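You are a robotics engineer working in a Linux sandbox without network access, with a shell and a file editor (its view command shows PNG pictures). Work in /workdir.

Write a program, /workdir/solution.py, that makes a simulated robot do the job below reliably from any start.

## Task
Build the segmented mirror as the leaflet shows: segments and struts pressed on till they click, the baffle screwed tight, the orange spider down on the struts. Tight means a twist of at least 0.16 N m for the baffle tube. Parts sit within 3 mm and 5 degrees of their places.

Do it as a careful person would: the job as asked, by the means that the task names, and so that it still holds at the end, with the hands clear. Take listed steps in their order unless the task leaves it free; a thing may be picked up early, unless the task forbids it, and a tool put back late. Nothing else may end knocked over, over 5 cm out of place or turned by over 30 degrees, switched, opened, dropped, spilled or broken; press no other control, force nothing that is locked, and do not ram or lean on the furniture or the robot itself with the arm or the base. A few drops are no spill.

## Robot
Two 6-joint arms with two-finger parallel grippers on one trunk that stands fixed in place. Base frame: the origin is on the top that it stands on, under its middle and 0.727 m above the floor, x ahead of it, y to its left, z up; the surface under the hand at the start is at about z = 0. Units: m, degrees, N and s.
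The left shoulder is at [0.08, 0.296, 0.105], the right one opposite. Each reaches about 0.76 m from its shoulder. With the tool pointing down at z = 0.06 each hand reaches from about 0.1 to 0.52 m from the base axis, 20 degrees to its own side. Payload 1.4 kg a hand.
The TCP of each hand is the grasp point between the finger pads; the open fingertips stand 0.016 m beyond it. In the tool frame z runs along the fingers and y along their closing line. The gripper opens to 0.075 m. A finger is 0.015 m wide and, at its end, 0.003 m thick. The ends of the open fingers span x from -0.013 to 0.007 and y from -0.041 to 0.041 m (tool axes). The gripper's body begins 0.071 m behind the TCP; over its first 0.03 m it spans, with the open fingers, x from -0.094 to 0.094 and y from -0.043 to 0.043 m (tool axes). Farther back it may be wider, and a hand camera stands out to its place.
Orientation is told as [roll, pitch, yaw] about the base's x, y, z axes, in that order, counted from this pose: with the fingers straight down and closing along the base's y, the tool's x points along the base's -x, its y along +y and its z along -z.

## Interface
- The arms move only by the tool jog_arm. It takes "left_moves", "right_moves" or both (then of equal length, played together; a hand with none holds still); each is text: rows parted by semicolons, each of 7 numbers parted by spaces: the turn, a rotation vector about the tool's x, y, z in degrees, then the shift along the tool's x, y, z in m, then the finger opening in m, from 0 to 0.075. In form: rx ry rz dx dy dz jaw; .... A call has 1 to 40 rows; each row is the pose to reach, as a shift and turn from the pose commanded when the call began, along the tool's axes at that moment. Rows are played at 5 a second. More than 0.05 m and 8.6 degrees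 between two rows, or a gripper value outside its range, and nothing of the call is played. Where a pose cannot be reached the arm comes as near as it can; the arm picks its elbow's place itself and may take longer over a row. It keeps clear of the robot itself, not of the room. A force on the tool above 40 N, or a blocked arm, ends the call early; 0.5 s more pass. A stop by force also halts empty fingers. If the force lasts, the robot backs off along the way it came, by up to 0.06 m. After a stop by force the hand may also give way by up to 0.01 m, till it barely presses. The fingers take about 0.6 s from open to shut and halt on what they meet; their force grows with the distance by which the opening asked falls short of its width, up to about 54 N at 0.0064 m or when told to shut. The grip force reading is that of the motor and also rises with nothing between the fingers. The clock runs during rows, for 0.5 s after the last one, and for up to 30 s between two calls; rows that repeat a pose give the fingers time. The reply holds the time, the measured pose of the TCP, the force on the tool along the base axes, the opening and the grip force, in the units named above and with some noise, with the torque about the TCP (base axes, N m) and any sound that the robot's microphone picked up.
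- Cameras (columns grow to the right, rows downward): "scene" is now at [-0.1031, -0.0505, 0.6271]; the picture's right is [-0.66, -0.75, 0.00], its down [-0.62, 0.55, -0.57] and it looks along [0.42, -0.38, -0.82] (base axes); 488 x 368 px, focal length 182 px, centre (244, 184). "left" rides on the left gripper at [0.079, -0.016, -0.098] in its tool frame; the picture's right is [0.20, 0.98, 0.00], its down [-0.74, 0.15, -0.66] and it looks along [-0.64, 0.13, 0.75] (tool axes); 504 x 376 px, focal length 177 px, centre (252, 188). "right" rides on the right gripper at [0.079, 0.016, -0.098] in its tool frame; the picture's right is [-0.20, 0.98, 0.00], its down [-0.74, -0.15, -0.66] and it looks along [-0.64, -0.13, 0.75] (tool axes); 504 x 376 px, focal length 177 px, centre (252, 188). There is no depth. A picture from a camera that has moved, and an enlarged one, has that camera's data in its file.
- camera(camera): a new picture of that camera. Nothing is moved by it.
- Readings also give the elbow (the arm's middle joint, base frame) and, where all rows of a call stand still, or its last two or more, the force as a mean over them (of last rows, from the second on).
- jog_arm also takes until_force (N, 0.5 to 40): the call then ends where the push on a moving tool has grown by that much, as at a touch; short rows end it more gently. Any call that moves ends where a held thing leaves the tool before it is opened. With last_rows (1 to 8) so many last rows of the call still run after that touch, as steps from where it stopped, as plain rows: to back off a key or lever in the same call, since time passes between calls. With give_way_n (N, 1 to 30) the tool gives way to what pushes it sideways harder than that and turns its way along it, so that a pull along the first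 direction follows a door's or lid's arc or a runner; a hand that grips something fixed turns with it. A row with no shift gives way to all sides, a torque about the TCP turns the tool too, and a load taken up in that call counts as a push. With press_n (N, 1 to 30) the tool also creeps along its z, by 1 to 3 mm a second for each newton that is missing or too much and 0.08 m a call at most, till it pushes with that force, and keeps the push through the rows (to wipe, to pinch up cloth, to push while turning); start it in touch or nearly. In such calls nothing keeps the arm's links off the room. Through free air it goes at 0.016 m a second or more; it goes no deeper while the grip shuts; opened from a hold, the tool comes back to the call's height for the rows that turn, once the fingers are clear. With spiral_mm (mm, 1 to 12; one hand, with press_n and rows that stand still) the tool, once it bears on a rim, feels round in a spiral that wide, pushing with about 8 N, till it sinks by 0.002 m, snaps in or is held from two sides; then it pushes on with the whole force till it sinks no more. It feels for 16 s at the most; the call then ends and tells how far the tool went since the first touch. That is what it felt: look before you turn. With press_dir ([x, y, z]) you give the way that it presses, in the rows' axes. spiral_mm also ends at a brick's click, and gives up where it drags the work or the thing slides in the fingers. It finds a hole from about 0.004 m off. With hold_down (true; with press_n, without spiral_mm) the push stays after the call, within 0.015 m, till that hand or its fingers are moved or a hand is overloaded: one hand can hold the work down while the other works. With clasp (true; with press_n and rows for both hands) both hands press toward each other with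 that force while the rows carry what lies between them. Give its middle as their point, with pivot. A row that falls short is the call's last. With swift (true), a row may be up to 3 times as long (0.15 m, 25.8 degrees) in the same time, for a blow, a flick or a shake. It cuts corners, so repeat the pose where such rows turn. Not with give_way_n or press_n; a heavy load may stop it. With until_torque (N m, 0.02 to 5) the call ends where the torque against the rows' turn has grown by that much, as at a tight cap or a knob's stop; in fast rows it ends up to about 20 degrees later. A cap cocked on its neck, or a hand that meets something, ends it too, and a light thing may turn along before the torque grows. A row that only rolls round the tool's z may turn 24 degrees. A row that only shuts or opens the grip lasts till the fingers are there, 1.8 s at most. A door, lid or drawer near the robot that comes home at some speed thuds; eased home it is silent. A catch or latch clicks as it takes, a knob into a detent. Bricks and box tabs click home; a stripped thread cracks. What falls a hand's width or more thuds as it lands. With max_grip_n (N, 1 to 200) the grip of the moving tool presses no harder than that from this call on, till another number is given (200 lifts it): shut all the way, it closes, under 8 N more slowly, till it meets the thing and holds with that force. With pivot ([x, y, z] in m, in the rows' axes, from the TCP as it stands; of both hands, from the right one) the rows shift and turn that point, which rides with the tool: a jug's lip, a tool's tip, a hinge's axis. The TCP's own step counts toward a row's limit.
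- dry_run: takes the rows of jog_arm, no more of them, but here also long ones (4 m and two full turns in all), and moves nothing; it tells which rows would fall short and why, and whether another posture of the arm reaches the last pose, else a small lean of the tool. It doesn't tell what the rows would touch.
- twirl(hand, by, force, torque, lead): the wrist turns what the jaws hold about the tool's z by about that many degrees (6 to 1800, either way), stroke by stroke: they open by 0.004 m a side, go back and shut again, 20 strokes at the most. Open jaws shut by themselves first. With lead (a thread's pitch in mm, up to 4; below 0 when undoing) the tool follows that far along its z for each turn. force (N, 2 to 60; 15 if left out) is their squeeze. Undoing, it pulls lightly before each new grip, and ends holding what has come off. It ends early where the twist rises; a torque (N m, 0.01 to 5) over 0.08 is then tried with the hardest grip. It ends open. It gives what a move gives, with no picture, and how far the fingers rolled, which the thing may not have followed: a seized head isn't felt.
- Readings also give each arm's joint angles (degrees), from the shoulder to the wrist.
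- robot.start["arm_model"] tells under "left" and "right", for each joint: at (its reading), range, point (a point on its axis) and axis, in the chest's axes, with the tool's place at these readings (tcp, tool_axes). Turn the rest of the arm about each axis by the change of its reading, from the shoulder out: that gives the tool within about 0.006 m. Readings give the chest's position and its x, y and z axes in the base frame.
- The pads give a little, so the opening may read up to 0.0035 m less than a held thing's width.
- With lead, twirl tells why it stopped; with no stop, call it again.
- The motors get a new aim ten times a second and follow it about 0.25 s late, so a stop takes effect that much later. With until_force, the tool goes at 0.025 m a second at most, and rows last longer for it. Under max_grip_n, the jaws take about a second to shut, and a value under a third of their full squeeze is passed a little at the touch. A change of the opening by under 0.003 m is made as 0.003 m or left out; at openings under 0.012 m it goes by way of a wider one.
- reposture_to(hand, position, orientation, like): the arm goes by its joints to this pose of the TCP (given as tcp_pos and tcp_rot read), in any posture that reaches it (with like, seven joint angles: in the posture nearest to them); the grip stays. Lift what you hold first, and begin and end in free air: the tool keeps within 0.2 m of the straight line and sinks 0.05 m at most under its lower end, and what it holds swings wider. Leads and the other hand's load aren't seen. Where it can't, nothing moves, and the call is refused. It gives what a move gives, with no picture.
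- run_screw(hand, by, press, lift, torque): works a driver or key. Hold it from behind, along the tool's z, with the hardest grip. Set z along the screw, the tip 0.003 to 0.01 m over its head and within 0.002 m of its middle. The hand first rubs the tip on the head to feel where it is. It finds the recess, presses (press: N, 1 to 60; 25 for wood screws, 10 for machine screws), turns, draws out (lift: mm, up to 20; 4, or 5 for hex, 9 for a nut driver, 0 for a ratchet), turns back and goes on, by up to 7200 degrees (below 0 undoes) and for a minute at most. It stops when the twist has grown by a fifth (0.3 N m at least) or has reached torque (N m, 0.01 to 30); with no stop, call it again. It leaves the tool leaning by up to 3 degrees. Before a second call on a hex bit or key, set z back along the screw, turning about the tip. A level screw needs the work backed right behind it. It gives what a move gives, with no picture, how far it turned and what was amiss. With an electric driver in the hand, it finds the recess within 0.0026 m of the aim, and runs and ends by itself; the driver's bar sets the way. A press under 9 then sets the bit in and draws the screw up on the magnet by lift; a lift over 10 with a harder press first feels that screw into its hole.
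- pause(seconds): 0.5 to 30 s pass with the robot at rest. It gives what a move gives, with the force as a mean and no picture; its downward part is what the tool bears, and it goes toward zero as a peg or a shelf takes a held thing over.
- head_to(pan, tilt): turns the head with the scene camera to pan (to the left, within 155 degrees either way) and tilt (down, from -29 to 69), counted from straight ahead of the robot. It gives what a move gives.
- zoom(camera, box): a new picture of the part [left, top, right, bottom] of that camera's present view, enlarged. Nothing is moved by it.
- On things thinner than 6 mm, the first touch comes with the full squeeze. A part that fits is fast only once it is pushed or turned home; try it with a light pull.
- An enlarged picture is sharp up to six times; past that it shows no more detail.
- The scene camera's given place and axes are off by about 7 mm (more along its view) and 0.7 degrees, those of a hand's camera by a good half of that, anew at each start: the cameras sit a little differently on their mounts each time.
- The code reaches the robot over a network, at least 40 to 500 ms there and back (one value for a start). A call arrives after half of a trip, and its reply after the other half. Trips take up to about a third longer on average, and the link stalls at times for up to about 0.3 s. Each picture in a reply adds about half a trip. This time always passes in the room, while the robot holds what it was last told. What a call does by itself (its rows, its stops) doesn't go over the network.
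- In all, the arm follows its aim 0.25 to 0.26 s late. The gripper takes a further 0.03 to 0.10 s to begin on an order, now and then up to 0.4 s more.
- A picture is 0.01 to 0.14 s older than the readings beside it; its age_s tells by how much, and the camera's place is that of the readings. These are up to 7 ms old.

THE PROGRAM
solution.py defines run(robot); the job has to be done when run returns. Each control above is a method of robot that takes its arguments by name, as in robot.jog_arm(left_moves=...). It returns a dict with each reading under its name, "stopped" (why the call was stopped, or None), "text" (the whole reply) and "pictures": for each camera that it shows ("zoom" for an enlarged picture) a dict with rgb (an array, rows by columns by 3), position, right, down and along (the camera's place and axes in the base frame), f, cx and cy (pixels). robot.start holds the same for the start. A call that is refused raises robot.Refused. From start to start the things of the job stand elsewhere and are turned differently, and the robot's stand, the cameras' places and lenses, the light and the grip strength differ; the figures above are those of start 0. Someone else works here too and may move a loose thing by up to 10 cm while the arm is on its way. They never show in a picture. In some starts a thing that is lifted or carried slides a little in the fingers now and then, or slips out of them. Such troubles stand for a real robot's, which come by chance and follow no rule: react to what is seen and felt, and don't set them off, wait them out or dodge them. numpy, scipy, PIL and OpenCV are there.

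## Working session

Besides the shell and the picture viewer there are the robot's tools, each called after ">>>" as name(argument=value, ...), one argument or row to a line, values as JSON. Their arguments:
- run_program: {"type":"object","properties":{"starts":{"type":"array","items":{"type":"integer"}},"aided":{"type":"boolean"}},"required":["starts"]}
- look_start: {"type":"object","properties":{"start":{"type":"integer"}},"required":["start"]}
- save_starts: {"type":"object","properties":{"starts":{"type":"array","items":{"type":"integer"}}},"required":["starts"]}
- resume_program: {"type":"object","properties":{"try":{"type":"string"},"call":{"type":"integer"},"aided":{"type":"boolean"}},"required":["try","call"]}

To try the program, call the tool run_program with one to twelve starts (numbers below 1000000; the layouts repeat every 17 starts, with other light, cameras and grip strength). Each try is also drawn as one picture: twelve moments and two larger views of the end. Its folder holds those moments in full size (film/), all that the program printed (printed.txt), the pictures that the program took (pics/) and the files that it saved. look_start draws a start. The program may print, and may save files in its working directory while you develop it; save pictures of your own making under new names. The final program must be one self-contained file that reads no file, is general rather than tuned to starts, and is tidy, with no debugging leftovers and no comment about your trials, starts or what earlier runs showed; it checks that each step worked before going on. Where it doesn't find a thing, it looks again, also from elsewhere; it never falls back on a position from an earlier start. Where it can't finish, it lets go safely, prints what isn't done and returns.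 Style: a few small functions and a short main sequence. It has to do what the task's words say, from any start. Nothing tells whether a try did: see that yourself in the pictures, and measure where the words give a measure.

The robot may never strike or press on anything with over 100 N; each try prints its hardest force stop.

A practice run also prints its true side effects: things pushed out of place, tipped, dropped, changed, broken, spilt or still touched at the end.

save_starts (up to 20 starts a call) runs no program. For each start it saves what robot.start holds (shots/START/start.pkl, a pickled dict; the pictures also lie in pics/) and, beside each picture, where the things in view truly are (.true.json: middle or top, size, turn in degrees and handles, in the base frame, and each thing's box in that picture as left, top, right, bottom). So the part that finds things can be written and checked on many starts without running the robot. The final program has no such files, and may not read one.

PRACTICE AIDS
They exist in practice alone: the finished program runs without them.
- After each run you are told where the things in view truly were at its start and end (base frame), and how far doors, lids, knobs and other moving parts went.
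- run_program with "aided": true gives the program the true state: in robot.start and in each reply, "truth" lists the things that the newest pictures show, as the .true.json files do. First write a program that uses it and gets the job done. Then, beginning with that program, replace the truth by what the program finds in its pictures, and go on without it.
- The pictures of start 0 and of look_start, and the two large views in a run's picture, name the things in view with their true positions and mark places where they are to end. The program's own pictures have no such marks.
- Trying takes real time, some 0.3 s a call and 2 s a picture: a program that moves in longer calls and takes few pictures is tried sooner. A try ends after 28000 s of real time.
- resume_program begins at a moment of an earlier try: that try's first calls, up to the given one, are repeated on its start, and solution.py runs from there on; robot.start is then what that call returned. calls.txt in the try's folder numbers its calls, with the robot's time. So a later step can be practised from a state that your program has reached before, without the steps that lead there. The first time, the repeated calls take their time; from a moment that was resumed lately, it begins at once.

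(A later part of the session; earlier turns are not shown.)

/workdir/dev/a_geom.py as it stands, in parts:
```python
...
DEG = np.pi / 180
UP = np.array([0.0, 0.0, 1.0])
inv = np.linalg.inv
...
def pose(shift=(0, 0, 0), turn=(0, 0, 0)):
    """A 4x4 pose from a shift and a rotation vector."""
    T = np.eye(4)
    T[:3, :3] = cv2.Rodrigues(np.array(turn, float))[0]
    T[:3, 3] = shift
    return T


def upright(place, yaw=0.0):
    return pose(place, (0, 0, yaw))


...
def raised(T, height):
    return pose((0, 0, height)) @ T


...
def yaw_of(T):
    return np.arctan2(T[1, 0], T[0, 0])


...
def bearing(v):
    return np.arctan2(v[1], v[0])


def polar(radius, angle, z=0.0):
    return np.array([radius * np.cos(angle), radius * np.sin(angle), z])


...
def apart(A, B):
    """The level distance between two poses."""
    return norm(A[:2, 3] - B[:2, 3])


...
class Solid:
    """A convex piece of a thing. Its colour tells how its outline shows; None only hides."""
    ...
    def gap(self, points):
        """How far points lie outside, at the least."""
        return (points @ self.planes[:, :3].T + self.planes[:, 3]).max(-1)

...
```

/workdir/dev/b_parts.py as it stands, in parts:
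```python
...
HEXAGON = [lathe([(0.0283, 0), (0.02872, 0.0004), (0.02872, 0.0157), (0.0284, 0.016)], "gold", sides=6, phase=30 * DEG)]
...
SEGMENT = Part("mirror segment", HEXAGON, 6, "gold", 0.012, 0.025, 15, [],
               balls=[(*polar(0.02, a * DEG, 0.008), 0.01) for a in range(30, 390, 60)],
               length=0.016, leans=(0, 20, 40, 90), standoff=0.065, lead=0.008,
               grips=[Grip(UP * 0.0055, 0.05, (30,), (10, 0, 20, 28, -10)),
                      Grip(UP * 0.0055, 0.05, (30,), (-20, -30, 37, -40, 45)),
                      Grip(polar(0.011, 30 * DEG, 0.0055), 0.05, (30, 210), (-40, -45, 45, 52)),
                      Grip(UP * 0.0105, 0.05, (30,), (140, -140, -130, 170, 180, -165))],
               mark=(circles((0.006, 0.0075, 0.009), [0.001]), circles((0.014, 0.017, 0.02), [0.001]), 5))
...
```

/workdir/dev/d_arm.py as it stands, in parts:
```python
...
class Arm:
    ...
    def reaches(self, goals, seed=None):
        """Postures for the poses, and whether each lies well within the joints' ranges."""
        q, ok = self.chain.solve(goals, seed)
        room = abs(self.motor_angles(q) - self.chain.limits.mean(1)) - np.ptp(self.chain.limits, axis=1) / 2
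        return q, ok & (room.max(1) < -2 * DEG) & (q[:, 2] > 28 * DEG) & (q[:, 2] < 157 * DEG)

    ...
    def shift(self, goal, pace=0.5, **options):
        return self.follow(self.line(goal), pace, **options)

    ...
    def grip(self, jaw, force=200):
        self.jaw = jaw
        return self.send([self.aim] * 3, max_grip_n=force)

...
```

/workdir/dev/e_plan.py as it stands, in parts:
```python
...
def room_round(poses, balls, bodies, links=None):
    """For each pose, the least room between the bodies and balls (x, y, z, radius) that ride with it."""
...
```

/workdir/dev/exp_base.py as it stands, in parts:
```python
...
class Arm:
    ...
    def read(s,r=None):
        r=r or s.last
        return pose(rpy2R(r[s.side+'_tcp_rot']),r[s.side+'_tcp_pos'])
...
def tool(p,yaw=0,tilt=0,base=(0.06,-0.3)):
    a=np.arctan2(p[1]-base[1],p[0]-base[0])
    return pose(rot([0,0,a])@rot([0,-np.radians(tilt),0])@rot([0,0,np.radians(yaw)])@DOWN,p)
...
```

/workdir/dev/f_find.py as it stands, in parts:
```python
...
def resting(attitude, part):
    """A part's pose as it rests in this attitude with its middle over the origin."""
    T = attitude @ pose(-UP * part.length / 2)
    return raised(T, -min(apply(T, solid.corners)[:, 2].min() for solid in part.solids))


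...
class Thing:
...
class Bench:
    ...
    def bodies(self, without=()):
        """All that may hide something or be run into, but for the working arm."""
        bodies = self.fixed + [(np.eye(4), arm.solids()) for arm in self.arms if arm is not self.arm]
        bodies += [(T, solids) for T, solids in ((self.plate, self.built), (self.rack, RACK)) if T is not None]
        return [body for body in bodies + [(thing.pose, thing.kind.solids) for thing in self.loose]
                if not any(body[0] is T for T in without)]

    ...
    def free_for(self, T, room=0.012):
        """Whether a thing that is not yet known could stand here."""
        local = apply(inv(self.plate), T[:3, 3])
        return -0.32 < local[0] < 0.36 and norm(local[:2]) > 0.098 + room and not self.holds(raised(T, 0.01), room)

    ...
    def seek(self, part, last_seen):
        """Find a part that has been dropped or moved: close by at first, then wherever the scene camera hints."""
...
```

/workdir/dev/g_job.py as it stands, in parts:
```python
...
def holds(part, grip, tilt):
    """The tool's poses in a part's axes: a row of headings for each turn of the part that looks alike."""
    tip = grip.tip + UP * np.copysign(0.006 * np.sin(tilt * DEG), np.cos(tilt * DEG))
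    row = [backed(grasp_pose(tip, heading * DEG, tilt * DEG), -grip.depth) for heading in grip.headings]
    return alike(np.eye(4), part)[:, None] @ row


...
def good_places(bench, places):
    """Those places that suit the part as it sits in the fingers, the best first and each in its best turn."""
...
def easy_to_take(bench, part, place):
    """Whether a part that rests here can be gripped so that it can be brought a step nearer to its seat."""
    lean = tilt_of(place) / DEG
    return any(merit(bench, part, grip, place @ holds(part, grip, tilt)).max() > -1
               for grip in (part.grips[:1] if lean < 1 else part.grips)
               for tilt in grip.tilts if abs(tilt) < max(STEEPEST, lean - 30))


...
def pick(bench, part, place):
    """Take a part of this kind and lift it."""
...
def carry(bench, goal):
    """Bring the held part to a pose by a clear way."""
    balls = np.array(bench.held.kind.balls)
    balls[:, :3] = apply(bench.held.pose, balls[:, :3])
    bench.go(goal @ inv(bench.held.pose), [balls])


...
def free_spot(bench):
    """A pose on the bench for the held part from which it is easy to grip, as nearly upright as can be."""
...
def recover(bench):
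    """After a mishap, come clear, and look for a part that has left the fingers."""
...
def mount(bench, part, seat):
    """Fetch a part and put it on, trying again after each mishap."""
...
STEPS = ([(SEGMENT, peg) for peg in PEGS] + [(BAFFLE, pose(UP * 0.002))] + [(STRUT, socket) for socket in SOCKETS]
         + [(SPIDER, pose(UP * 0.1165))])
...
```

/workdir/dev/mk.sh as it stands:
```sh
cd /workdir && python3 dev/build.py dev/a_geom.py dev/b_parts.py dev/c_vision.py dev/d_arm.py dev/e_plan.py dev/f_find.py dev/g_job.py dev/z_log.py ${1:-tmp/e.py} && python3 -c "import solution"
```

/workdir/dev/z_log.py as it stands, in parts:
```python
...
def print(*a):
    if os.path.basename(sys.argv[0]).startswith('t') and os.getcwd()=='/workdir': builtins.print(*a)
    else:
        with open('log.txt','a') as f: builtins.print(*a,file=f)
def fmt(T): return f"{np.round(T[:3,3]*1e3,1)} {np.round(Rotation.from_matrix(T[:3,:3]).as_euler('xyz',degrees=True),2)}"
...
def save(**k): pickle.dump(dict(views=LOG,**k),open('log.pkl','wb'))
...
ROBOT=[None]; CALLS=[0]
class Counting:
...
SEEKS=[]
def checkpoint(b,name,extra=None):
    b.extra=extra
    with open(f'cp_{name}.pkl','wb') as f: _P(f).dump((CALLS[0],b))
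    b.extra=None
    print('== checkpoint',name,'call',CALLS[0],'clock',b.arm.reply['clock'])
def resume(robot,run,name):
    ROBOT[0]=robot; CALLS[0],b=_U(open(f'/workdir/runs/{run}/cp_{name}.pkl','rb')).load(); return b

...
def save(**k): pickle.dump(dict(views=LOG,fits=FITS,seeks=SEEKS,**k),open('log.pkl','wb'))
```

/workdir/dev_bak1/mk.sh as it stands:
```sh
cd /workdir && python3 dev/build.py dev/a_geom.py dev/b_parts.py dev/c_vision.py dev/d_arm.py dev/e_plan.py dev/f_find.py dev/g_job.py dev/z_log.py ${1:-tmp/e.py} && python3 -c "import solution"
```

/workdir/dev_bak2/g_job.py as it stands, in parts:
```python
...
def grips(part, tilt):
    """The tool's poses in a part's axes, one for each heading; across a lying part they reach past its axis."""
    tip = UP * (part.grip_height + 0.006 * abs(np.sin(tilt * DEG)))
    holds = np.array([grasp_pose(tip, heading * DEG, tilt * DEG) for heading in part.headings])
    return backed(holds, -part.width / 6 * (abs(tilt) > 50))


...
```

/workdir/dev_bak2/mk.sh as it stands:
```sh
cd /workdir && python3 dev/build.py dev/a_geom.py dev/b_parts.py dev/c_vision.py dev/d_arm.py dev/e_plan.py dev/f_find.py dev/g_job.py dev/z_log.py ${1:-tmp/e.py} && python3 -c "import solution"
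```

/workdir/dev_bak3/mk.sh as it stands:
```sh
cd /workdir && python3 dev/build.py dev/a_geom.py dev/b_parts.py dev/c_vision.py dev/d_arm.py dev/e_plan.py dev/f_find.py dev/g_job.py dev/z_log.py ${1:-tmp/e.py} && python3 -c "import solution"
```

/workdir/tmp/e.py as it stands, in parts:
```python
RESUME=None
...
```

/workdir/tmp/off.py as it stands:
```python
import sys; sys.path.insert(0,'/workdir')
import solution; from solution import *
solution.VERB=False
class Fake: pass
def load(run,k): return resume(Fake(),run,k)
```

```bash
cd /workdir && grep -vE "lower|  plate|press|fallen|held [012]" runs/036_start22/log.txt | cut -c1-260 | uniq | head -90
```

```text
== checkpoint seek1 call 191 clock 302.2
  choose mirror segment [289.1 443.    1.8] [  0.     0.   -37.94] tilt 10 score 0.0
    locate [0.6 0.1 0.5] [ 0.    0.   -0.13] 0.97 64 0.81
    ends nan 7.9544225
the mirror segment lies the other way round; trying again
  choose mirror segment [289.6 442.8  18.4] [180.     0.   -38.07] tilt -165 score -13.36
    locate [-0.3 -0.3  0.8] [-0.   -0.48 -0.01] 0.95 57 0.74
    ends 9.719058 nan
    locate [ 0.   0.3 -0.1] [0.16 0.26 0.19] 0.98 56 0.69
    ends 10.423235 nan
  put_down [470.6 212.7  16. ] [-180.    0. -152.]
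== checkpoint seek2 call 229 clock 365.2
  choose mirror segment [471.7 213.1  16.9] [178.75   1.54  88.  ] tilt -140 score -7.46
    locate [-0.7 -1.5 -1.2] [ 1.34  1.3  -0.08] 1.0 128 0.98
    ends 19.627014 nan
    locate [0.5 0.1 0.1] [-0.05  0.11 -0.07] 0.99 127 0.98
    ends 11.388034 nan
  put_down [470.6 212.7  16. ] [180.   0.  88.]
== checkpoint seek3 call 266 clock 427.5
  choose mirror segment [475.4 211.9  18.4] [-179.71    0.12 -151.69] tilt -140 score -7.46
    locate [ 1.7 -0.6  0.4] [-0.15  0.3   0.27] 1.0 134 0.98
    ends 21.617676 nan
    locate [-0.9  1.2  0.1] [-0.07 -0.03 -0.25] 1.0 130 0.98
    ends 11.233822 nan
  put_down [470.6 212.7  16. ] [-180.    0. -152.]
== checkpoint seek4 call 300 clock 486.1
  choose mirror segment [474.1 212.5  18.8] [179.34   0.11  28.32] tilt -140 score -7.46
    locate [-1.  -0.3  0.4] [ 0.55 -0.13  0.08] 0.99 133 0.98
    ends 22.329649 nan
    locate [0.1 0.3 0.5] [ 0.04  0.13 -0.03] 1.0 131 0.98
    ends 13.371205 nan
  put_down [470.6 212.7  16. ] [180.  -0.  28.]
== checkpoint seek5 call 338 clock 548.1
  choose mirror segment [474.6 213.1  18.5] [179.29   0.22  28.53] tilt -140 score -7.46
    locate [-1.7  0.6  0.3] [0.58 0.01 0.24] 0.98 131 0.98
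    ends 20.877197 nan
    locate [-0.3  0.3  0.4] [0.09 0.14 0.06] 0.98 129 0.98
    ends 13.347555 nan
  put_down [470.6 212.7  16. ] [180.  -0.  28.]
== checkpoint seek6 call 371 clock 605.2
  choose mirror segment [475.7 212.2  18. ] [-178.96    0.33 -151.82] tilt -140 score -7.46
    locate [ 1.8 -0.7  0. ] [-0.96  0.5  -0.06] 1.0 133 0.98
    ends 22.768562 nan
    locate [-1.2  1.4  0.2] [-0.03 -0.05 -0.28] 1.0 132 0.98
    ends 10.19697 nan
  put_down [470.6 212.7  16. ] [-180.    0. -152.]
== checkpoint seek7 call 402 clock 661.4
  choose mirror segment [474.8 212.5  18.8] [179.69   0.65  88.06] tilt -140 score -7.46
    locate [-1.2 -1.3  0.8] [0.36 0.45 0.13] 1.0 129 0.98
    ends 21.987865 nan
    locate [1.9 0.3 0.3] [-0.01  0.1  -0.22] 0.99 127 0.98
    ends 11.817341 nan
  put_down [470.6 212.7  16. ] [180.   0.  88.]
== checkpoint seek8 call 439 clock 722.2
  choose mirror segment [476.1 212.5  17.8] [179.29   0.39  88.5 ] tilt -140 score -7.46
    locate [-1.7 -1.3 -0.2] [0.78 0.18 0.13] 1.0 128 0.98
    ends 19.808397 nan
    locate [1.5 0.1 0.2] [ 0.04 -0.   -0.18] 1.0 127 0.98
    ends 15.72231 nan
  put_down [470.6 212.7  16. ] [180.   0.  88.]
== checkpoint seek9 call 480 clock 788.6
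  choose mirror segment [474.5 212.8  18.4] [178.65  -0.26  28.48] tilt -140 score -7.46
    locate [-1.9  0.8  0.4] [ 1.24 -0.36  0.19] 1.0 134 0.98
    ends 21.061075 nan
    locate [ 1.  -1.2 -0.2] [ 0.04  0.01 -0.22] 1.0 130 0.98
    ends 11.985407 nan
  put_down [470.6 212.7  16. ] [180.  -0.  28.]
== checkpoint seek10 call 518 clock 850.6
  choose mirror segment [474.  212.7  18.6] [179.2    0.38  28.49] tilt -140 score -7.46
    locate [-1.6  0.7  0.3] [0.62 0.14 0.31] 0.99 133 0.98
    ends 20.691006 nan
    locate [ 1.  -1.7  0.5] [ 0.09  0.11 -0.26] 1.0 131 0.98
    ends 12.443768 nan
  put_down [470.6 212.7  16. ] [180.  -0.  28.]
== checkpoint seek11 call 554 clock 910.6
  choose mirror segment [474.3 212.   18.8] [-179.95    0.75   87.96] tilt -140 score -7.46
    locate [-0.7 -0.8  0.7] [0.06 0.51 0.1 ] 0.99 127 0.98
    ends 26.053991 nan
    locate [ 0.2 -0.4  0.4] [-0.04  0.21 -0.13] 0.99 127 0.98
    ends 11.606212 nan
  put_down [470.6 212.7  16. ] [180.   0.  88.]
== checkpoint seek12 call 592 clock 972.7
  choose mirror segment [474.2 212.8  19.1] [-179.76    1.     88.45] tilt -140 score -7.46
    locate [-1.  -1.1  1. ] [-0.11  0.77  0.01] 1.0 129 0.98
    ends 23.516434 nan
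    locate [1.8 0.5 0.3] [-0.09  0.12 -0.23] 1.0 127 0.98
    ends 14.502575 nan
  put_down [470.6 212.7  16. ] [180.   0.  88.]
== checkpoint seek13 call 628 clock 1033.7
  choose mirror segment [474.3 212.7  18. ] [178.85   1.88  88.04] tilt -140 score -7.46
```

```bash
cd /workdir && cat > tmp/t_flip.py <<'E'
import sys; sys.path.insert(0,'/workdir/tmp')
from off import *
import time
b=load('036_start22','seek2'); arm=b.arm; part=SEGMENT; grip=SEGMENT.grips[3]
ground = Solid([point * (1, 1, 0) + UP * z for point in (*b.stands, arm.chain.base) for z in (-1, 1)])
sp = [upright(arm.chain.base + polar(radius, angle), angle) for radius in np.arange(0.22, 0.47, 0.04) for angle in np.radians(range(-140, 141, 8))]
sp = [T for T in sp if ground.gap(T[:3, 3]) < 0 and b.free_for(T, 0.05)]
print(len(sp),[ (round(apart(T,pose(arm.chain.base)),2),round(yaw_of(T)/DEG)) for T in sp])
att=[resting(upright((0, 0, 0), spin * DEG) @ pose(turn=(0, 90 * DEG, 0)), part) for spin in range(0,360,15)]
for bare in (0,1):
  if bare: b.loose=[]; b.fixed=[f for f in b.fixed if f[1] is not HEXAGON and len(f[1])!=1]+b.fixed[-1:]
  for tilt in (140,-140,-130,-150,-165,170,150):
    hold=holds(part,grip,tilt)[0,0]; b.held=Thing(part,inv(hold)); b.grip=grip
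    res=[]
    for T in sp:
        places=np.array([T@a for a in att]); places = places[room_round(places, np.array(part.balls), b.bodies()) > 0.03]
        g=good_places(b,places); e=[p for p in g if easy_to_take(b,part,p)]
        res.append((len(places),len(g),len(e)))
    print(tilt,res)
E
time python3 tmp/t_flip.py
```

```text
15 [(np.float64(0.22), -52), (np.float64(0.26), -52), (np.float64(0.26), -44), (np.float64(0.3), -52), (np.float64(0.3), -44), (np.float64(0.34), -52), (np.float64(0.34), -20), (np.float64(0.38), -52), (np.float64(0.38), -20), (np.float64(0.42), -52), (np.float64(0.42), -44), (np.float64(0.42), -20), (np.float64(0.42), -12), (np.float64(0.46), -12), (np.float64(0.46), -4)]
140 [(10, 1, 0), (24, 3, 0), (10, 3, 0), (24, 5, 0), (18, 2, 0), (24, 9, 1), (12, 0, 0), (24, 10, 1), (18, 5, 0), (24, 9, 1), (24, 11, 2), (24, 6, 1), (24, 5, 0), (24, 7, 2), (24, 6, 1)]
-140 [(10, 0, 0), (24, 0, 0), (10, 0, 0), (24, 0, 0), (18, 0, 0), (24, 0, 0), (12, 0, 0), (24, 0, 0), (18, 0, 0), (24, 0, 0), (24, 0, 0), (24, 0, 0), (24, 0, 0), (24, 0, 0), (24, 0, 0)]
-130 [(10, 0, 0), (24, 0, 0), (10, 1, 0), (24, 5, 1), (18, 6, 3), (24, 8, 5), (12, 2, 0), (24, 6, 3), (18, 2, 0), (24, 5, 4), (24, 5, 4), (24, 2, 2), (24, 3, 0), (24, 3, 2), (24, 3, 0)]
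-150 [(10, 0, 0), (24, 0, 0), (10, 0, 0), (24, 0, 0), (18, 0, 0), (24, 0, 0), (12, 0, 0), (24, 0, 0), (18, 0, 0), (24, 0, 0), (24, 0, 0), (24, 0, 0), (24, 0, 0), (24, 0, 0), (24, 0, 0)]
-165 [(10, 0, 0), (24, 0, 0), (10, 0, 0), (24, 0, 0), (18, 0, 0), (24, 0, 0), (12, 0, 0), (24, 0, 0), (18, 0, 0), (24, 0, 0), (24, 0, 0), (24, 0, 0), (24, 0, 0), (24, 0, 0), (24, 0, 0)]
170 [(10, 0, 0), (24, 0, 0), (10, 0, 0), (24, 0, 0), (18, 0, 0), (24, 0, 0), (12, 0, 0), (24, 0, 0), (18, 0, 0), (24, 0, 0), (24, 0, 0), (24, 0, 0), (24, 0, 0), (24, 0, 0), (24, 0, 0)]
150 [(10, 0, 0), (24, 2, 0), (10, 1, 0), (24, 0, 0), (18, 0, 0), (24, 1, 0), (12, 0, 0), (24, 4, 0), (18, 1, 0), (24, 5, 0), (24, 5, 0), (24, 2, 0), (24, 0, 0), (24, 3, 1), (24, 2, 0)]
140 [(24, 3, 0), (24, 4, 0), (24, 6, 0), (24, 6, 0), (24, 6, 0), (24, 9, 1), (14, 0, 0), (24, 11, 2), (24, 6, 0), (24, 11, 2), (24, 11, 2), (24, 6, 1), (24, 5, 1), (24, 7, 2), (24, 6, 2)]
-140 [(24, 0, 0), (24, 0, 0), (24, 0, 0), (24, 0, 0), (24, 0, 0), (24, 0, 0), (14, 0, 0), (24, 0, 0), (24, 0, 0), (24, 0, 0), (24, 0, 0), (24, 0, 0), (24, 0, 0), (24, 0, 0), (24, 0, 0)]
-130 [(24, 3, 0), (24, 4, 0), (24, 2, 0), (24, 7, 2), (24, 7, 3), (24, 10, 6), (14, 3, 0), (24, 9, 6), (24, 5, 0), (24, 8, 6), (24, 8, 6), (24, 5, 3), (24, 4, 1), (24, 4, 3), (24, 3, 2)]
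-150 [(24, 0, 0), (24, 0, 0), (24, 0, 0), (24, 0, 0), (24, 0, 0), (24, 0, 0), (14, 0, 0), (24, 0, 0), (24, 0, 0), (24, 0, 0), (24, 0, 0), (24, 0, 0), (24, 0, 0), (24, 0, 0), (24, 0, 0)]
-165 [(24, 0, 0), (24, 0, 0), (24, 0, 0), (24, 0, 0), (24, 0, 0), (24, 0, 0), (14, 0, 0), (24, 0, 0), (24, 0, 0), (24, 0, 0), (24, 0, 0), (24, 0, 0), (24, 0, 0), (24, 0, 0), (24, 0, 0)]
170 [(24, 0, 0), (24, 0, 0), (24, 0, 0), (24, 0, 0), (24, 0, 0), (24, 0, 0), (14, 0, 0), (24, 0, 0), (24, 0, 0), (24, 0, 0), (24, 0, 0), (24, 0, 0), (24, 0, 0), (24, 0, 0), (24, 0, 0)]
150 [(24, 1, 0), (24, 2, 0), (24, 1, 0), (24, 2, 0), (24, 1, 0), (24, 3, 0), (14, 0, 0), (24, 4, 0), (24, 1, 0), (24, 6, 0), (24, 6, 0), (24, 3, 0), (24, 2, 0), (24, 5, 1), (24, 2, 1)]
real	1m24.479s
user	1m26.808s
sys	0m0.076s
```

```bash
cd /workdir && sed -i 's/(140, -140, -130, 170, 180, -165))/(-130, 140, 170, 180, -165))/' dev/b_parts.py && cat > tmp/e_x.py <<'E'
def run(robot):
    global VERB; VERB=False
    robot=ROBOT[0]=Counting(robot); b=resume(robot,'036_start22','seek2')
    try:
        b.seek(SEGMENT,pose((0.47,0.212,0.016),(np.pi,0,0)))
        mount(b,*STEPS[2]); checkpoint(b,3)
    except Trouble as t: print('FAILED',t)
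    finally: save()
E
sh dev/mk.sh tmp/e_x.py
```

```text
(no output)
```

>>> resume_program(
  try="036_start22",
  call=229,
  aided=true,
)

```text
start 22: the program ran to its end; ended at 561 s after 105 calls; force stops 0; side effects: none; picture: runs/037_start22/film.png
truly, at the start (base frame, m): secondary mirror spider middle [0.596, 0.358, 0.014], turned 98.0 degrees; mirror segment middle [0.103, 0.162, 0.008], turned -139.0 degrees; mirror segment middle [0.425, 0.162, 0.008], turned -42.0 degrees; mirror segment middle [0.298, -0.048, 0.008], turned 104.0 degrees; mirror segment middle [0.23, 0.198, 0.008], turned 28.0 degrees; mirror segment middle [0.34, 0.103, 0.008], turned -43.0 degrees; mirror segment middle [0.258, 0.045, 0.008], turned 154.0 degrees; baffle tube middle [0.392, 0.516, 0.028], turned -89.0 degrees; carbon strut middle [0.47, 0.442, 0.069], turned 45.0 degrees; carbon strut middle [0.506, 0.477, 0.069], turned 45.0 degrees; carbon strut middle [0.541, 0.513, 0.069], turned 45.0 degrees; leaflet middle [0.224, 0.578, 0.133], turned 48.0 degrees
truly, at the end (base frame, m): secondary mirror spider middle [0.596, 0.358, 0.014], turned 98.0 degrees; mirror segment middle [0.103, 0.162, 0.008], turned -139.0 degrees; mirror segment middle [0.275, 0.353, 0.04], turned 165.0 degrees; mirror segment middle [0.312, 0.39, 0.04], turned 45.0 degrees; mirror segment middle [0.23, 0.198, 0.008], turned 28.0 degrees; mirror segment middle [0.34, 0.103, 0.008], turned -43.0 degrees; mirror segment middle [0.362, 0.376, 0.04], turned -135.0 degrees; leaflet middle [0.216, 0.591, 0.133], turned 45.0 degrees; coil shield middle [-0.085, -0.184, 0.01], turned 45.0 degrees
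```

```bash
cd /workdir; grep -vE "lower|  plate|press|fallen|held [012]" runs/037_start22/log.txt | cut -c1-260 | uniq | head -90; grep checkpoint runs/027_start38/log.txt runs/027_start29/log.txt
```

```text
== checkpoint seek1 call 236 clock 378.9
  choose mirror segment [471.4 213.1  17.9] [178.91   1.42  88.09] tilt -130 score -7.37
    locate [-1.5 -1.6  0.2] [1.05 1.29 0.07] 0.92 121 0.98
    ends nan nan
    locate [2.5 0.8 0.5] [-0.02 -0.02 -0.25] 0.95 116 0.97
    ends nan nan
  put_down [459.1 162.9  24.9] [-90.  30. 145.]
== checkpoint seek2 call 267 clock 434.4
  choose mirror segment [461.5 162.8  25.8] [ -19.57   89.37 -147.84] tilt -30 score -3.1
    locate [-0.7 -0.1  2.7] [-0.13  0.93  0.99] 0.94 103 0.95
    ends nan 0.85975933
    locate [ 0.5 -0.3 -0.9] [-0.06 -1.43 -0.04] 0.93 98 0.95
    ends nan 0.9898993
  put_down [454.5 156.4   0. ] [ 0.  0. 20.]
== checkpoint seek3 call 302 clock 509.1
  choose mirror segment [457.  156.4   1.2] [ 0.    0.   79.74] tilt 10 score 1.12
    locate [-1.6  1.   1.4] [0.   0.   0.01] 0.99 134 0.98
    ends nan 1.1172997
    locate [ 0.4  0.1 -0.6] [ 0.    0.   -0.02] 0.99 132 0.98
    ends nan 1.1151145
   . 556.4 tool [286.9 352.8  53. ] [  0.65 -10.03  15.06] F [ 1.9  0.  17.4] w 0.0493 51.3 ['heard: snap']
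== checkpoint 3 call 334 clock 561.2
runs/027_start38/log.txt:== checkpoint 0 call 34 clock 41.0
runs/027_start38/log.txt:== checkpoint 1 call 81 clock 137.1
runs/027_start38/log.txt:== checkpoint 2 call 127 clock 194.8
runs/027_start38/log.txt:== checkpoint 3 call 169 clock 249.8
runs/027_start38/log.txt:== checkpoint 4 call 211 clock 303.4
runs/027_start38/log.txt:== checkpoint 5 call 248 clock 351.5
runs/027_start38/log.txt:== checkpoint 6 call 284 clock 398.6
runs/027_start38/log.txt:== checkpoint 7 call 352 clock 561.1
runs/027_start38/log.txt:== checkpoint 8 call 392 clock 611.8
runs/027_start38/log.txt:== checkpoint 9 call 436 clock 666.8
runs/027_start38/log.txt:== checkpoint 10 call 479 clock 720.7
runs/027_start38/log.txt:== checkpoint 11 call 564 clock 828.3
runs/027_start29/log.txt:== checkpoint 0 call 36 clock 41.1
runs/027_start29/log.txt:== checkpoint 1 call 67 clock 121.9
runs/027_start29/log.txt:== checkpoint 2 call 103 clock 171.0
runs/027_start29/log.txt:== checkpoint 3 call 147 clock 229.2
runs/027_start29/log.txt:== checkpoint seek1 call 168 clock 262.6
runs/027_start29/log.txt:== checkpoint 4 call 203 clock 322.3
runs/027_start29/log.txt:== checkpoint 5 call 245 clock 384.9
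runs/027_start29/log.txt:== checkpoint 6 call 282 clock 435.3
runs/027_start29/log.txt:== checkpoint 7 call 356 clock 621.9
runs/027_start29/log.txt:== checkpoint 8 call 399 clock 677.2
runs/027_start29/log.txt:== checkpoint 9 call 439 clock 730.1
runs/027_start29/log.txt:== checkpoint 10 call 490 clock 795.4
runs/027_start29/log.txt:== checkpoint 11 call 573 clock 907.0
```

```bash
cd /workdir && cat > tmp/e_drop.py <<'E'
def drop(b,part,seat,where,tilt=0):
    pick(b,part,b.plate@seat); arm=b.arm
    if where is None: P=raised(free_spot(b),0.035)
    else:
        rad=bearing(b.loose[-1].pose[:3,3]-b.plate[:3,3])+where[1]*DEG if b.loose else 0
        P=good_places(b,[upright(b.plate[:3,3]*(1,1,0)+polar(where[0],rad+d*DEG,where[2]),a*DEG) for d in (0,30,-30) for a in (0,20,40)])[0]
    carry(b,P)
    if tilt: arm.shift(arm.tool@pose(turn=(0,tilt*DEG,0)))
    print('#### drop',part.name,fmt(arm.tool@b.held.pose))
    arm.grip(0.07); n=len(b.loose); recover(b)
    print('#### truth',[(t['centre'],t['yaw'],t['tilt']) for t in SEEKS[-1][3] if part.name.split()[-1] in t['name']])
    if len(b.loose)>n: print('#### found',fmt(inv(b.skew)@b.loose[-1].pose@pose(UP*part.length/2)),b.loose[-1].kind.name)
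def run(robot):
    global VERB; VERB=False
    robot=ROBOT[0]=Counting(robot); b=resume(robot,*RESUME)
    try:
        for k,where,tilt in CASES:
            part,seat=STEPS[k]
            others=[t for t in b.loose if t.kind is part]
            drop(b,part,seat,where,tilt); checkpoint(b,f'd{k}')
            hidden=[t for t in others if t in b.loose and not t.views]
            for t in hidden: t.kind=copy.copy(part)
            try: mount(b,part,seat)
            finally:
                for t in hidden: t.kind=part
            checkpoint(b,k+1)
    except Trouble as t: print('FAILED',t)
    finally: save()
E
cat tmp/e_drop.py > tmp/e_x.py; echo "RESUME=('027_start29',6); CASES=[(6,(0.06,0,0.08),0),(7,(0.11,60,0.06),5),(8,(0.05,0,0.075),5),(9,None,8),(10,(0.07,0,0.19),0)]" >> tmp/e_x.py; sh dev/mk.sh tmp/e_x.py
```

```text
(no output)
```

>>> resume_program(
  try="027_start29",
  call=282,
  aided=true,
)

```text
start 29: the program crashed; ended at 461 s after 18 calls; force stops 0; side effects: sm baffle is still touched; picture: runs/038_start29/film.png
truly, at the start (base frame, m): secondary mirror spider middle [0.627, -0.657, 0.014], turned -131.0 degrees; mirror segment middle [0.26, -0.277, 0.008], turned -24.0 degrees; mirror segment middle [0.15, -0.213, 0.008], turned -104.0 degrees; mirror segment middle [0.35, -0.37, 0.008], turned 149.0 degrees; mirror segment middle [0.248, -0.163, 0.008], turned -24.0 degrees; mirror segment middle [0.286, -0.071, 0.008], turned -55.0 degrees; mirror segment middle [0.103, -0.028, 0.008], turned 69.0 degrees; baffle tube middle [0.443, -0.505, 0.028], turned -161.0 degrees; carbon strut middle [0.513, -0.4, 0.069], turned -45.0 degrees; carbon strut middle [0.548, -0.435, 0.069], turned -45.0 degrees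; carbon strut middle [0.583, -0.47, 0.069], turned -45.0 degrees
truly, at the end (base frame, m): secondary mirror spider middle [0.627, -0.657, 0.014], turned -131.0 degrees; mirror segment middle [0.373, -0.218, 0.04], turned -45.0 degrees; mirror segment middle [0.397, -0.305, 0.04], turned -105.0 degrees; mirror segment middle [0.424, -0.204, 0.04], turned 75.0 degrees; mirror segment middle [0.46, -0.241, 0.04], turned -45.0 degrees; mirror segment middle [0.447, -0.291, 0.04], turned -105.0 degrees; mirror segment middle [0.36, -0.268, 0.04], turned -45.0 degrees; baffle tube middle [0.444, -0.505, 0.066], turned -161.0 degrees; carbon strut middle [0.513, -0.4, 0.069], turned -45.0 degrees; carbon strut middle [0.548, -0.435, 0.069], turned -45.0 degrees; carbon strut middle [0.583, -0.47, 0.069], turned -45.0 degrees; leaflet middle [0.56, -0.128, 0.133], turned -45.0 degrees; computer board middle [0.758, -0.73, 0.02], turned -50.0 degrees
Traceback (most recent call last):
  File "solution.py", line 1628, in run
    drop(b,part,seat,where,tilt); checkpoint(b,f'd{k}')
    ~~~~^^^^^^^^^^^^^^^^^^^^^^^^
  File "solution.py", line 1614, in drop
    P=good_places(b,[upright(b.plate[:3,3]*(1,1,0)+polar(where[0],rad+d*DEG,where[2]),a*DEG) for d in (0,30,-30) for a in (0,20,40)])[0]
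      ~~~~~~~~~~~~~~~~~~~~~~~~~~~~~~~~~~~~~~~~~~~~~~~~~~~~~~~~~~~~~~~~~~~~~~~~~~~~~~~~~~~~~~~~~~~~~~~~~~~~~~~~~~~~~~~~~~~~~~~~~~~~~~~^^^
IndexError: list index out of range
```

```bash
cd /workdir && python3 - <<'E'
s=open('/workdir/tmp/e_drop.py').read()
s=s.replace("""        P=good_places(b,[upright(b.plate[:3,3]*(1,1,0)+polar(where[0],rad+d*DEG,where[2]),a*DEG) for d in (0,30,-30) for a in (0,20,40)])[0]
""","""        Ps=np.array([upright(b.plate[:3,3]*(1,1,0)+polar(where[0],rad+d*DEG,where[2]),a*DEG) for d in (0,30,-30) for a in range(0,360,20)])
        q,ok=arm.reaches(Ps@inv(b.held.pose)); P=Ps[(abs(q[:,5])+abs(q[:,4]-np.pi/2)+10*~ok+0.01*np.arange(len(q))).argmin()]
""")
open('/workdir/tmp/e_drop.py','w').write(s)
E
cat tmp/e_drop.py > tmp/e_x.py; echo "RESUME=('027_start29',6); CASES=[(6,(0.07,0,0.075),0),(7,(0.11,60,0.06),5),(8,(0.05,0,0.075),5),(9,None,8),(10,(0.07,0,0.19),0)]" >> tmp/e_x.py; sh dev/mk.sh tmp/e_x.py
```

```text
(no output)
```

>>> resume_program(
  try="027_start29",
  call=282,
  aided=true,
)

```text
start 29: the program ran to its end; ended at 858 s after 184 calls; force stops 0; side effects: none; picture: runs/039_start29/film.png
truly, at the start (base frame, m): secondary mirror spider middle [0.627, -0.657, 0.014], turned -131.0 degrees; mirror segment middle [0.26, -0.277, 0.008], turned -24.0 degrees; mirror segment middle [0.15, -0.213, 0.008], turned -104.0 degrees; mirror segment middle [0.35, -0.37, 0.008], turned 149.0 degrees; mirror segment middle [0.248, -0.163, 0.008], turned -24.0 degrees; mirror segment middle [0.286, -0.071, 0.008], turned -55.0 degrees; mirror segment middle [0.103, -0.028, 0.008], turned 69.0 degrees; baffle tube middle [0.443, -0.505, 0.028], turned -161.0 degrees; carbon strut middle [0.513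, -0.4, 0.069], turned -45.0 degrees; carbon strut middle [0.548, -0.435, 0.069], turned -45.0 degrees; carbon strut middle [0.583, -0.47, 0.069], turned -45.0 degrees
truly, at the end (base frame, m): secondary mirror spider middle [0.627, -0.657, 0.014], turned -131.0 degrees; mirror segment middle [0.373, -0.218, 0.04], turned -45.0 degrees; mirror segment middle [0.397, -0.305, 0.04], turned -105.0 degrees; mirror segment middle [0.424, -0.204, 0.04], turned 75.0 degrees; mirror segment middle [0.46, -0.241, 0.04], turned -45.0 degrees; mirror segment middle [0.447, -0.291, 0.04], turned -105.0 degrees; mirror segment middle [0.36, -0.268, 0.04], turned -45.0 degrees; baffle tube middle [0.684, -0.518, 0.017], turned 115.0 degrees; carbon strut middle [0.513, -0.4, 0.069], turned -45.0 degrees; carbon strut middle [0.548, -0.435, 0.069], turned -45.0 degrees; carbon strut middle [0.583, -0.47, 0.069], turned -45.0 degrees; computer board middle [0.758, -0.73, 0.02], turned -50.0 degrees; battery board middle [0.838, -0.81, 0.022], turned -41.0 degrees; leaflet middle [0.56, -0.128, 0.133], turned -45.0 degrees
```

```bash
cd /workdir; grep -vE "lower|  plate|press|held [012]" runs/039_start29/log.txt | cut -c1-220 | uniq | head -120
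```

```text
  choose baffle tube [ 436.4 -503.2   -0.1] [-0.21 -0.06  1.85] tilt 0 score 1.49
    locate [-0.7 -1.4  1.7] [0.22 0.05 2.78] 0.97 129 0.98
    locate [-0.   0.5 -0.3] [0.   0.   1.67] 0.98 131 0.99
#### drop baffle tube [ 433.6 -313.4   75.9] [-0.32  0.06 79.33]
      LOST at [ 433.  -314.    75.7] [-0.2  -0.02 79.23] 0.0699
   . 466.2 tool [ 436.1 -313.2  142.6] [-0.12 -1.72  4.58] F [-3.2  0.7 -3.2] w 0.0489 0.1 ['right hand out of reach, approached as far as the arm can: row 5 (row 5: joint 4 at its end (1 is at the shoulder); short by 0.
== checkpoint seek1 call 307 clock 477.6
    fallen [ 362.4 -365.9   18. ] [179.88  89.22 160.04] 0.09 12 False
    fallen [ 546.6 -452.    27.6] [ -2.72 -12.4    0.2 ] 0.38 14 False
    fallen [ 546.1 -213.1   59.5] [ 177.52   86.48 -158.36] 0.43 36 False
    fallen [ 399.8 -315.    44.8] [178.31  84.65 149.81] 0.39 41 True
    fallen [ 546.4 -449.2    7.6] [  2.97  82.11 -43.53] 0.62 28 False
    fallen [ 544.  -219.1   49.7] [ 0.95 -7.9  -0.08] 0.62 65 False
#### truth [([0.684, -0.518, 0.017], 115.0, 90)]
#### found [ 549.1 -224.1   50.2] [ 0.95 -7.9  -0.52] baffle tube
== checkpoint d6 call 307 clock 477.6
  choose baffle tube [ 547.8 -218.7   22. ] [ 0.95 -7.9  -0.08] tilt 10 score 0.7
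    locate [1.  0.2 3.6] [-1.8  -5.77  0.07] 0.43 46 0.46
    ends 0.1132723 7.7617645
the baffle tube lies the other way round; trying again
  choose baffle tube [ 535.1 -217.6   80.1] [179.16 -13.67  -0.11] tilt -135 score -7.94
    locate [ 5.  -4.3  4.4] [-5.09 -6.56  0.33] 0.28 28 0.51
== checkpoint seek2 call 318 clock 513.0
    fallen [ 535.5 -235.2   60.1] [-10.36   6.82  -0.7 ] 0.29 29 False
    fallen [ 549.5 -215.2   44.5] [-3.33 -1.71  0.07] 0.47 24 True
    fallen [ 605.6 -308.6   21.3] [ -0.91  89.2  131.46] 0.37 32 False
    fallen [ 541.  -227.4   61.9] [ 173.74   89.75 -128.47] 0.38 32 False
    fallen [ 542.6 -192.9   67.2] [ -2.66  89.16 -40.28] 0.46 32 True
    fallen [ 581.8 -274.9   11.3] [-178.86   86.85  139.18] 0.55 33 True
== checkpoint seek3 call 326 clock 531.0
    fallen [ 321.1 -338.2   15.9] [ -0.45  89.35 -41.22] 0.15 16 False
    fallen [ 290.2 -203.8   15.4] [ 3.52 87.1  68.64] 0.15 20 False
    fallen [ 284.6 -282.7   14.7] [178.9   88.17 -77.23] 0.17 22 False
    fallen [ 317.7 -324.3   60.2] [6.5  5.12 0.3 ] 0.26 34 False
    fallen [ 312.9 -297.3    8.1] [-179.78   76.86  121.03] 0.5 35 False
== checkpoint seek4 call 333 clock 553.5
    fallen [ 284.6 -257.4   10.7] [-0.2  88.3  94.14] 0.03 3 False
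    fallen [ 285.5 -213.6   17.5] [  -1.34   87.84 -110.33] 0.15 21 False
    fallen [ 321.1 -342.1   21.6] [-179.09   89.39  135.08] 0.21 25 False
    fallen [ 289.  -290.4   16.3] [  1.12  87.58 -71.57] 0.21 27 False
    fallen [ 327.3 -252.    60.8] [-0.54  7.85  0.14] 0.35 41 False
== checkpoint seek5 call 340 clock 576.6
    fallen [ 345.9 -143.8   13.2] [ 0.48 86.49 30.46] 0.09 11 False
    fallen [ 407.  -130.9   16.6] [-179.71   83.11  171.9 ] 0.3 28 False
    fallen [ 407.8 -131.1   15.4] [178.39  83.52 172.03] 0.33 28 False
    fallen [ 459.7 -154.1   33.3] [-7.72  2.18 -0.17] 0.45 29 False
    fallen [368.9 -77.9  27.2] [ -1.36  88.48 131.11] 0.37 54 False
    fallen [ 458.3 -136.1   41.5] [177.21  74.   163.1 ] 0.55 46 False
the baffle tube was not where it had been; trying again
  choose baffle tube [ 432.1 -129.6   49.2] [177.21  74.   163.1 ] tilt 135 score -8.01
    locate [ 5.3 -2.2  4.7] [ -5.24 -13.44   0.66] 0.56 43 0.23
== checkpoint seek6 call 350 clock 604.5
    fallen [ 465.  -152.3   31.2] [-1.85 -3.94  0.07] 0.4 33 False
    fallen [ 422.6 -130.6   22.3] [ 3.94 82.61 -3.57] 0.34 40 False
    fallen [ 451.7 -140.1   26.2] [  3.71  82.18 154.97] 0.45 37 False
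    fallen [ 530.1 -217.    69. ] [ 175.96   83.46 -178.6 ] 0.33 50 False
    fallen [ 457.7 -142.7   42.7] [ -0.78  81.95 131.19] 0.44 56 False
    fallen [ 542.7 -216.7   49.6] [ -3.64 -13.36   0.37] 0.56 59 False
the baffle tube was not where it had been; trying again
  choose baffle tube [ 536.2 -214.9   76.8] [176.36 -13.36   0.37] tilt -135 score -11.71
    locate [ 4.3 -3.2  1.3] [-4.62 -3.5   0.12] 0.31 29 0.39
== checkpoint seek7 call 358 clock 628.2
    fallen [ 517.1 -291.6   23.3] [-2.28  0.91 -0.02] 0.22 21 False
    fallen [ 598.4 -311.5   31. ] [  0.41  85.14 -49.09] 0.33 34 False
    fallen [ 533.7 -237.7   56.8] [ 3.   13.93  0.28] 0.34 35 False
    fallen [ 550.3 -215.6   45.2] [-8.12 -6.67  0.53] 0.55 26 True
    fallen [ 540.  -226.7   61. ] [ 179.22   85.91 -120.8 ] 0.48 40 False
    fallen [ 527.6 -206.    41.8] [  2.63  83.8  -62.1 ] 0.48 41 False
== checkpoint seek8 call 366 clock 646.5
    fallen [ 281.3 -253.2   12.9] [-0.18 87.46 91.28] 0.09 11 False
    fallen [ 319.7 -336.9   15.1] [  2.09  86.76 -41.03] 0.16 17 False
    fallen [ 289.3 -205.3   15.9] [ 0.34 87.87 70.36] 0.17 23 False
    fallen [ 317.5 -340.2   22.6] [  0.47  87.51 -40.91] 0.19 23 False
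    fallen [ 312.2 -305.8   16. ] [-175.21   80.74  112.  ] 0.21 22 False
    fallen [ 323.5 -249.8   65.3] [ 5.77 15.21  0.96] 0.3 37 False
== checkpoint seek9 call 373 clock 669.6
    fallen [ 584.3 -465.3   12.2] [ 175.66   85.65 -136.32] 0.34 16 True
    fallen [ 405.3 -364.3    8.3] [179.39  87.65 177.65] 0.24 28 False
    fallen [ 387.4 -316.7   55.9] [-13.68   3.15  -0.23] 0.26 27 False
    fallen [ 384.8 -329.6   48.8] [-176.23   80.87  -44.04] 0.22 32 False
    fallen [ 506.8 -408.4   28.3] [1.36 7.7  0.06] 0.32 25 False
    fallen [ 517.8 -415.5   11.1] [  0.88  88.17 -67.09] 0.39 21 False
== checkpoint seek10 call 380 clock 693.8
    fallen [ 335.8 -148.2   16. ] [178.13  85.44  32.98] 0.1 13 False
    fallen [ 408.8 -132.7   13.7] [178.8   88.06 173.2 ] 0.23 19 False
    fallen [ 406.5 -129.9   16.8] [ 4.08 88.82 -1.81] 0.27 27 False
    fallen [ 461.9 -153.3   31.8] [-4.43  7.54 -0.31] 0.42 27 False
    fallen [368.  -79.1  30.5] [  0.52  83.91 -50.79] 0.34 50 False
    fallen [ 457.5 -136.5   42.5] [ -4.18  77.83 163.24] 0.54 47 False
the baffle tube was not where it had been; trying again
    baffle tube 0.44 [ 725.9 -751.4    0. ] [ 0.11 -0.05  2.35] 0.18 13 0.19
    baffle tube 0.39 [ 282.6 -313.7   -0. ] [-0.02 -0.02 -1.43] 0.12 5 0.01
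    baffle tube 0.37 [ 393.8 -126.1    0. ] [-0.1   0.02  2.66] 0.14 13 0.16
    baffle tube 0.57 [ 688.  -502.4   -0. ] [-0.09  0.09  2.09] 0.31 27 0.39
    baffle tube 0.41 [ 637.5 -449.6   -0. ] [ 0.04 -0.07 -0.05] 0.17 20 0.34
    baffle tube 0.33 [ 943.5 -411.2    0. ] [-0.03 -0.    0.36] 0.11 5 0.11
    baffle tube 0.27 [283.4 236.3   0. ] [-0.24 -0.21 -0.5 ] 0.15 20 0.16
    baffle tube 0.86 [ 632.8 -502.8   -0. ] [-0.19  0.12 -2.22] 0.27 10 0.33
    baffle tube 0.52 [ 652.1 -483.4    0. ] [ 0.07 -0.04 -1.31] 0.36 18 0.49
    baffle tube 0.48 [ 731.8 -678.9   -0. ] [ 0.24 -0.17  3.25] 0.38 27 0.28
    baffle tube 0.48 [ 262.  -295.6    0. ] [-0.  0.  2.] 0.15 14 0.26
    baffle tube 0.4 [ 694.5 -495.4    0. ] [-0.12  0.05  2.3 ] 0.61 38 0.27
    baffle tube 0.86 [ 658.2 -529.9    0. ] [ 0.04 -0.01 -2.31] 0.18 8 0.17
    baffle tube 0.56 [ 569.5 -567.    -0. ] [-0.01  0.03 -0.39] 0.35 11 0.21
    baffle tube 0.53 [ 652.6 -483.6    0. ] [ 0.    0.01 -0.86] 0.39 19 0.51
    baffle tube 0.87 [ 633.3 -502.2   -0. ] [-0.12  0.08 -1.67] 0.31 12 0.34
    baffle tube 0.63 [ 415.9 -525.5   -0. ] [-0.01 -0.01 -0.49] 0.31 9 0.25
    baffle tube 0.53 [ 652.5 -483.5   -0. ] [ 0.06 -0.03 -1.82] 0.4 20 0.48
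    baffle tube 0.36 [ 393.7 -127.3    0. ] [-0.15  0.03  1.51] 0.16 15 0.18
    baffle tube 0.82 [ 682.4 -495.7    0. ] [ 0.23 -0.12  0.94] 0.73 43 0.51
  choose baffle tube [ 682.4 -495.7    0. ] [ 0.23 -0.12  0.94] tilt 60 score -2.96
    locate [ 1.  -9.   5.7] [-0.23  0.12  0.22] 0.42 48 0.46
== checkpoint seek11 call 421 clock 755.6
== checkpoint seek12 call 429 clock 771.8
    fallen [ 326.7 -213.7   25.3] [173.46  88.71  72.96] 0.13 8 True
    fallen [ 298.8 -303.9   12.5] [ -2.74  83.48 122.95] 0.11 11 False
    fallen [ 316.8 -337.7   21.7] [  1.07  88.57 -42.26] 0.17 21 False
    fallen [ 316.2 -335.4   19.3] [-178.88   87.89  138.44] 0.2 24 False
    fallen [ 304.7 -319.    16. ] [-179.34   89.07  128.28] 0.2 24 False
    fallen [ 316.2 -335.4   19.3] [-178.88   87.89  138.44] 0.2 24 False
```

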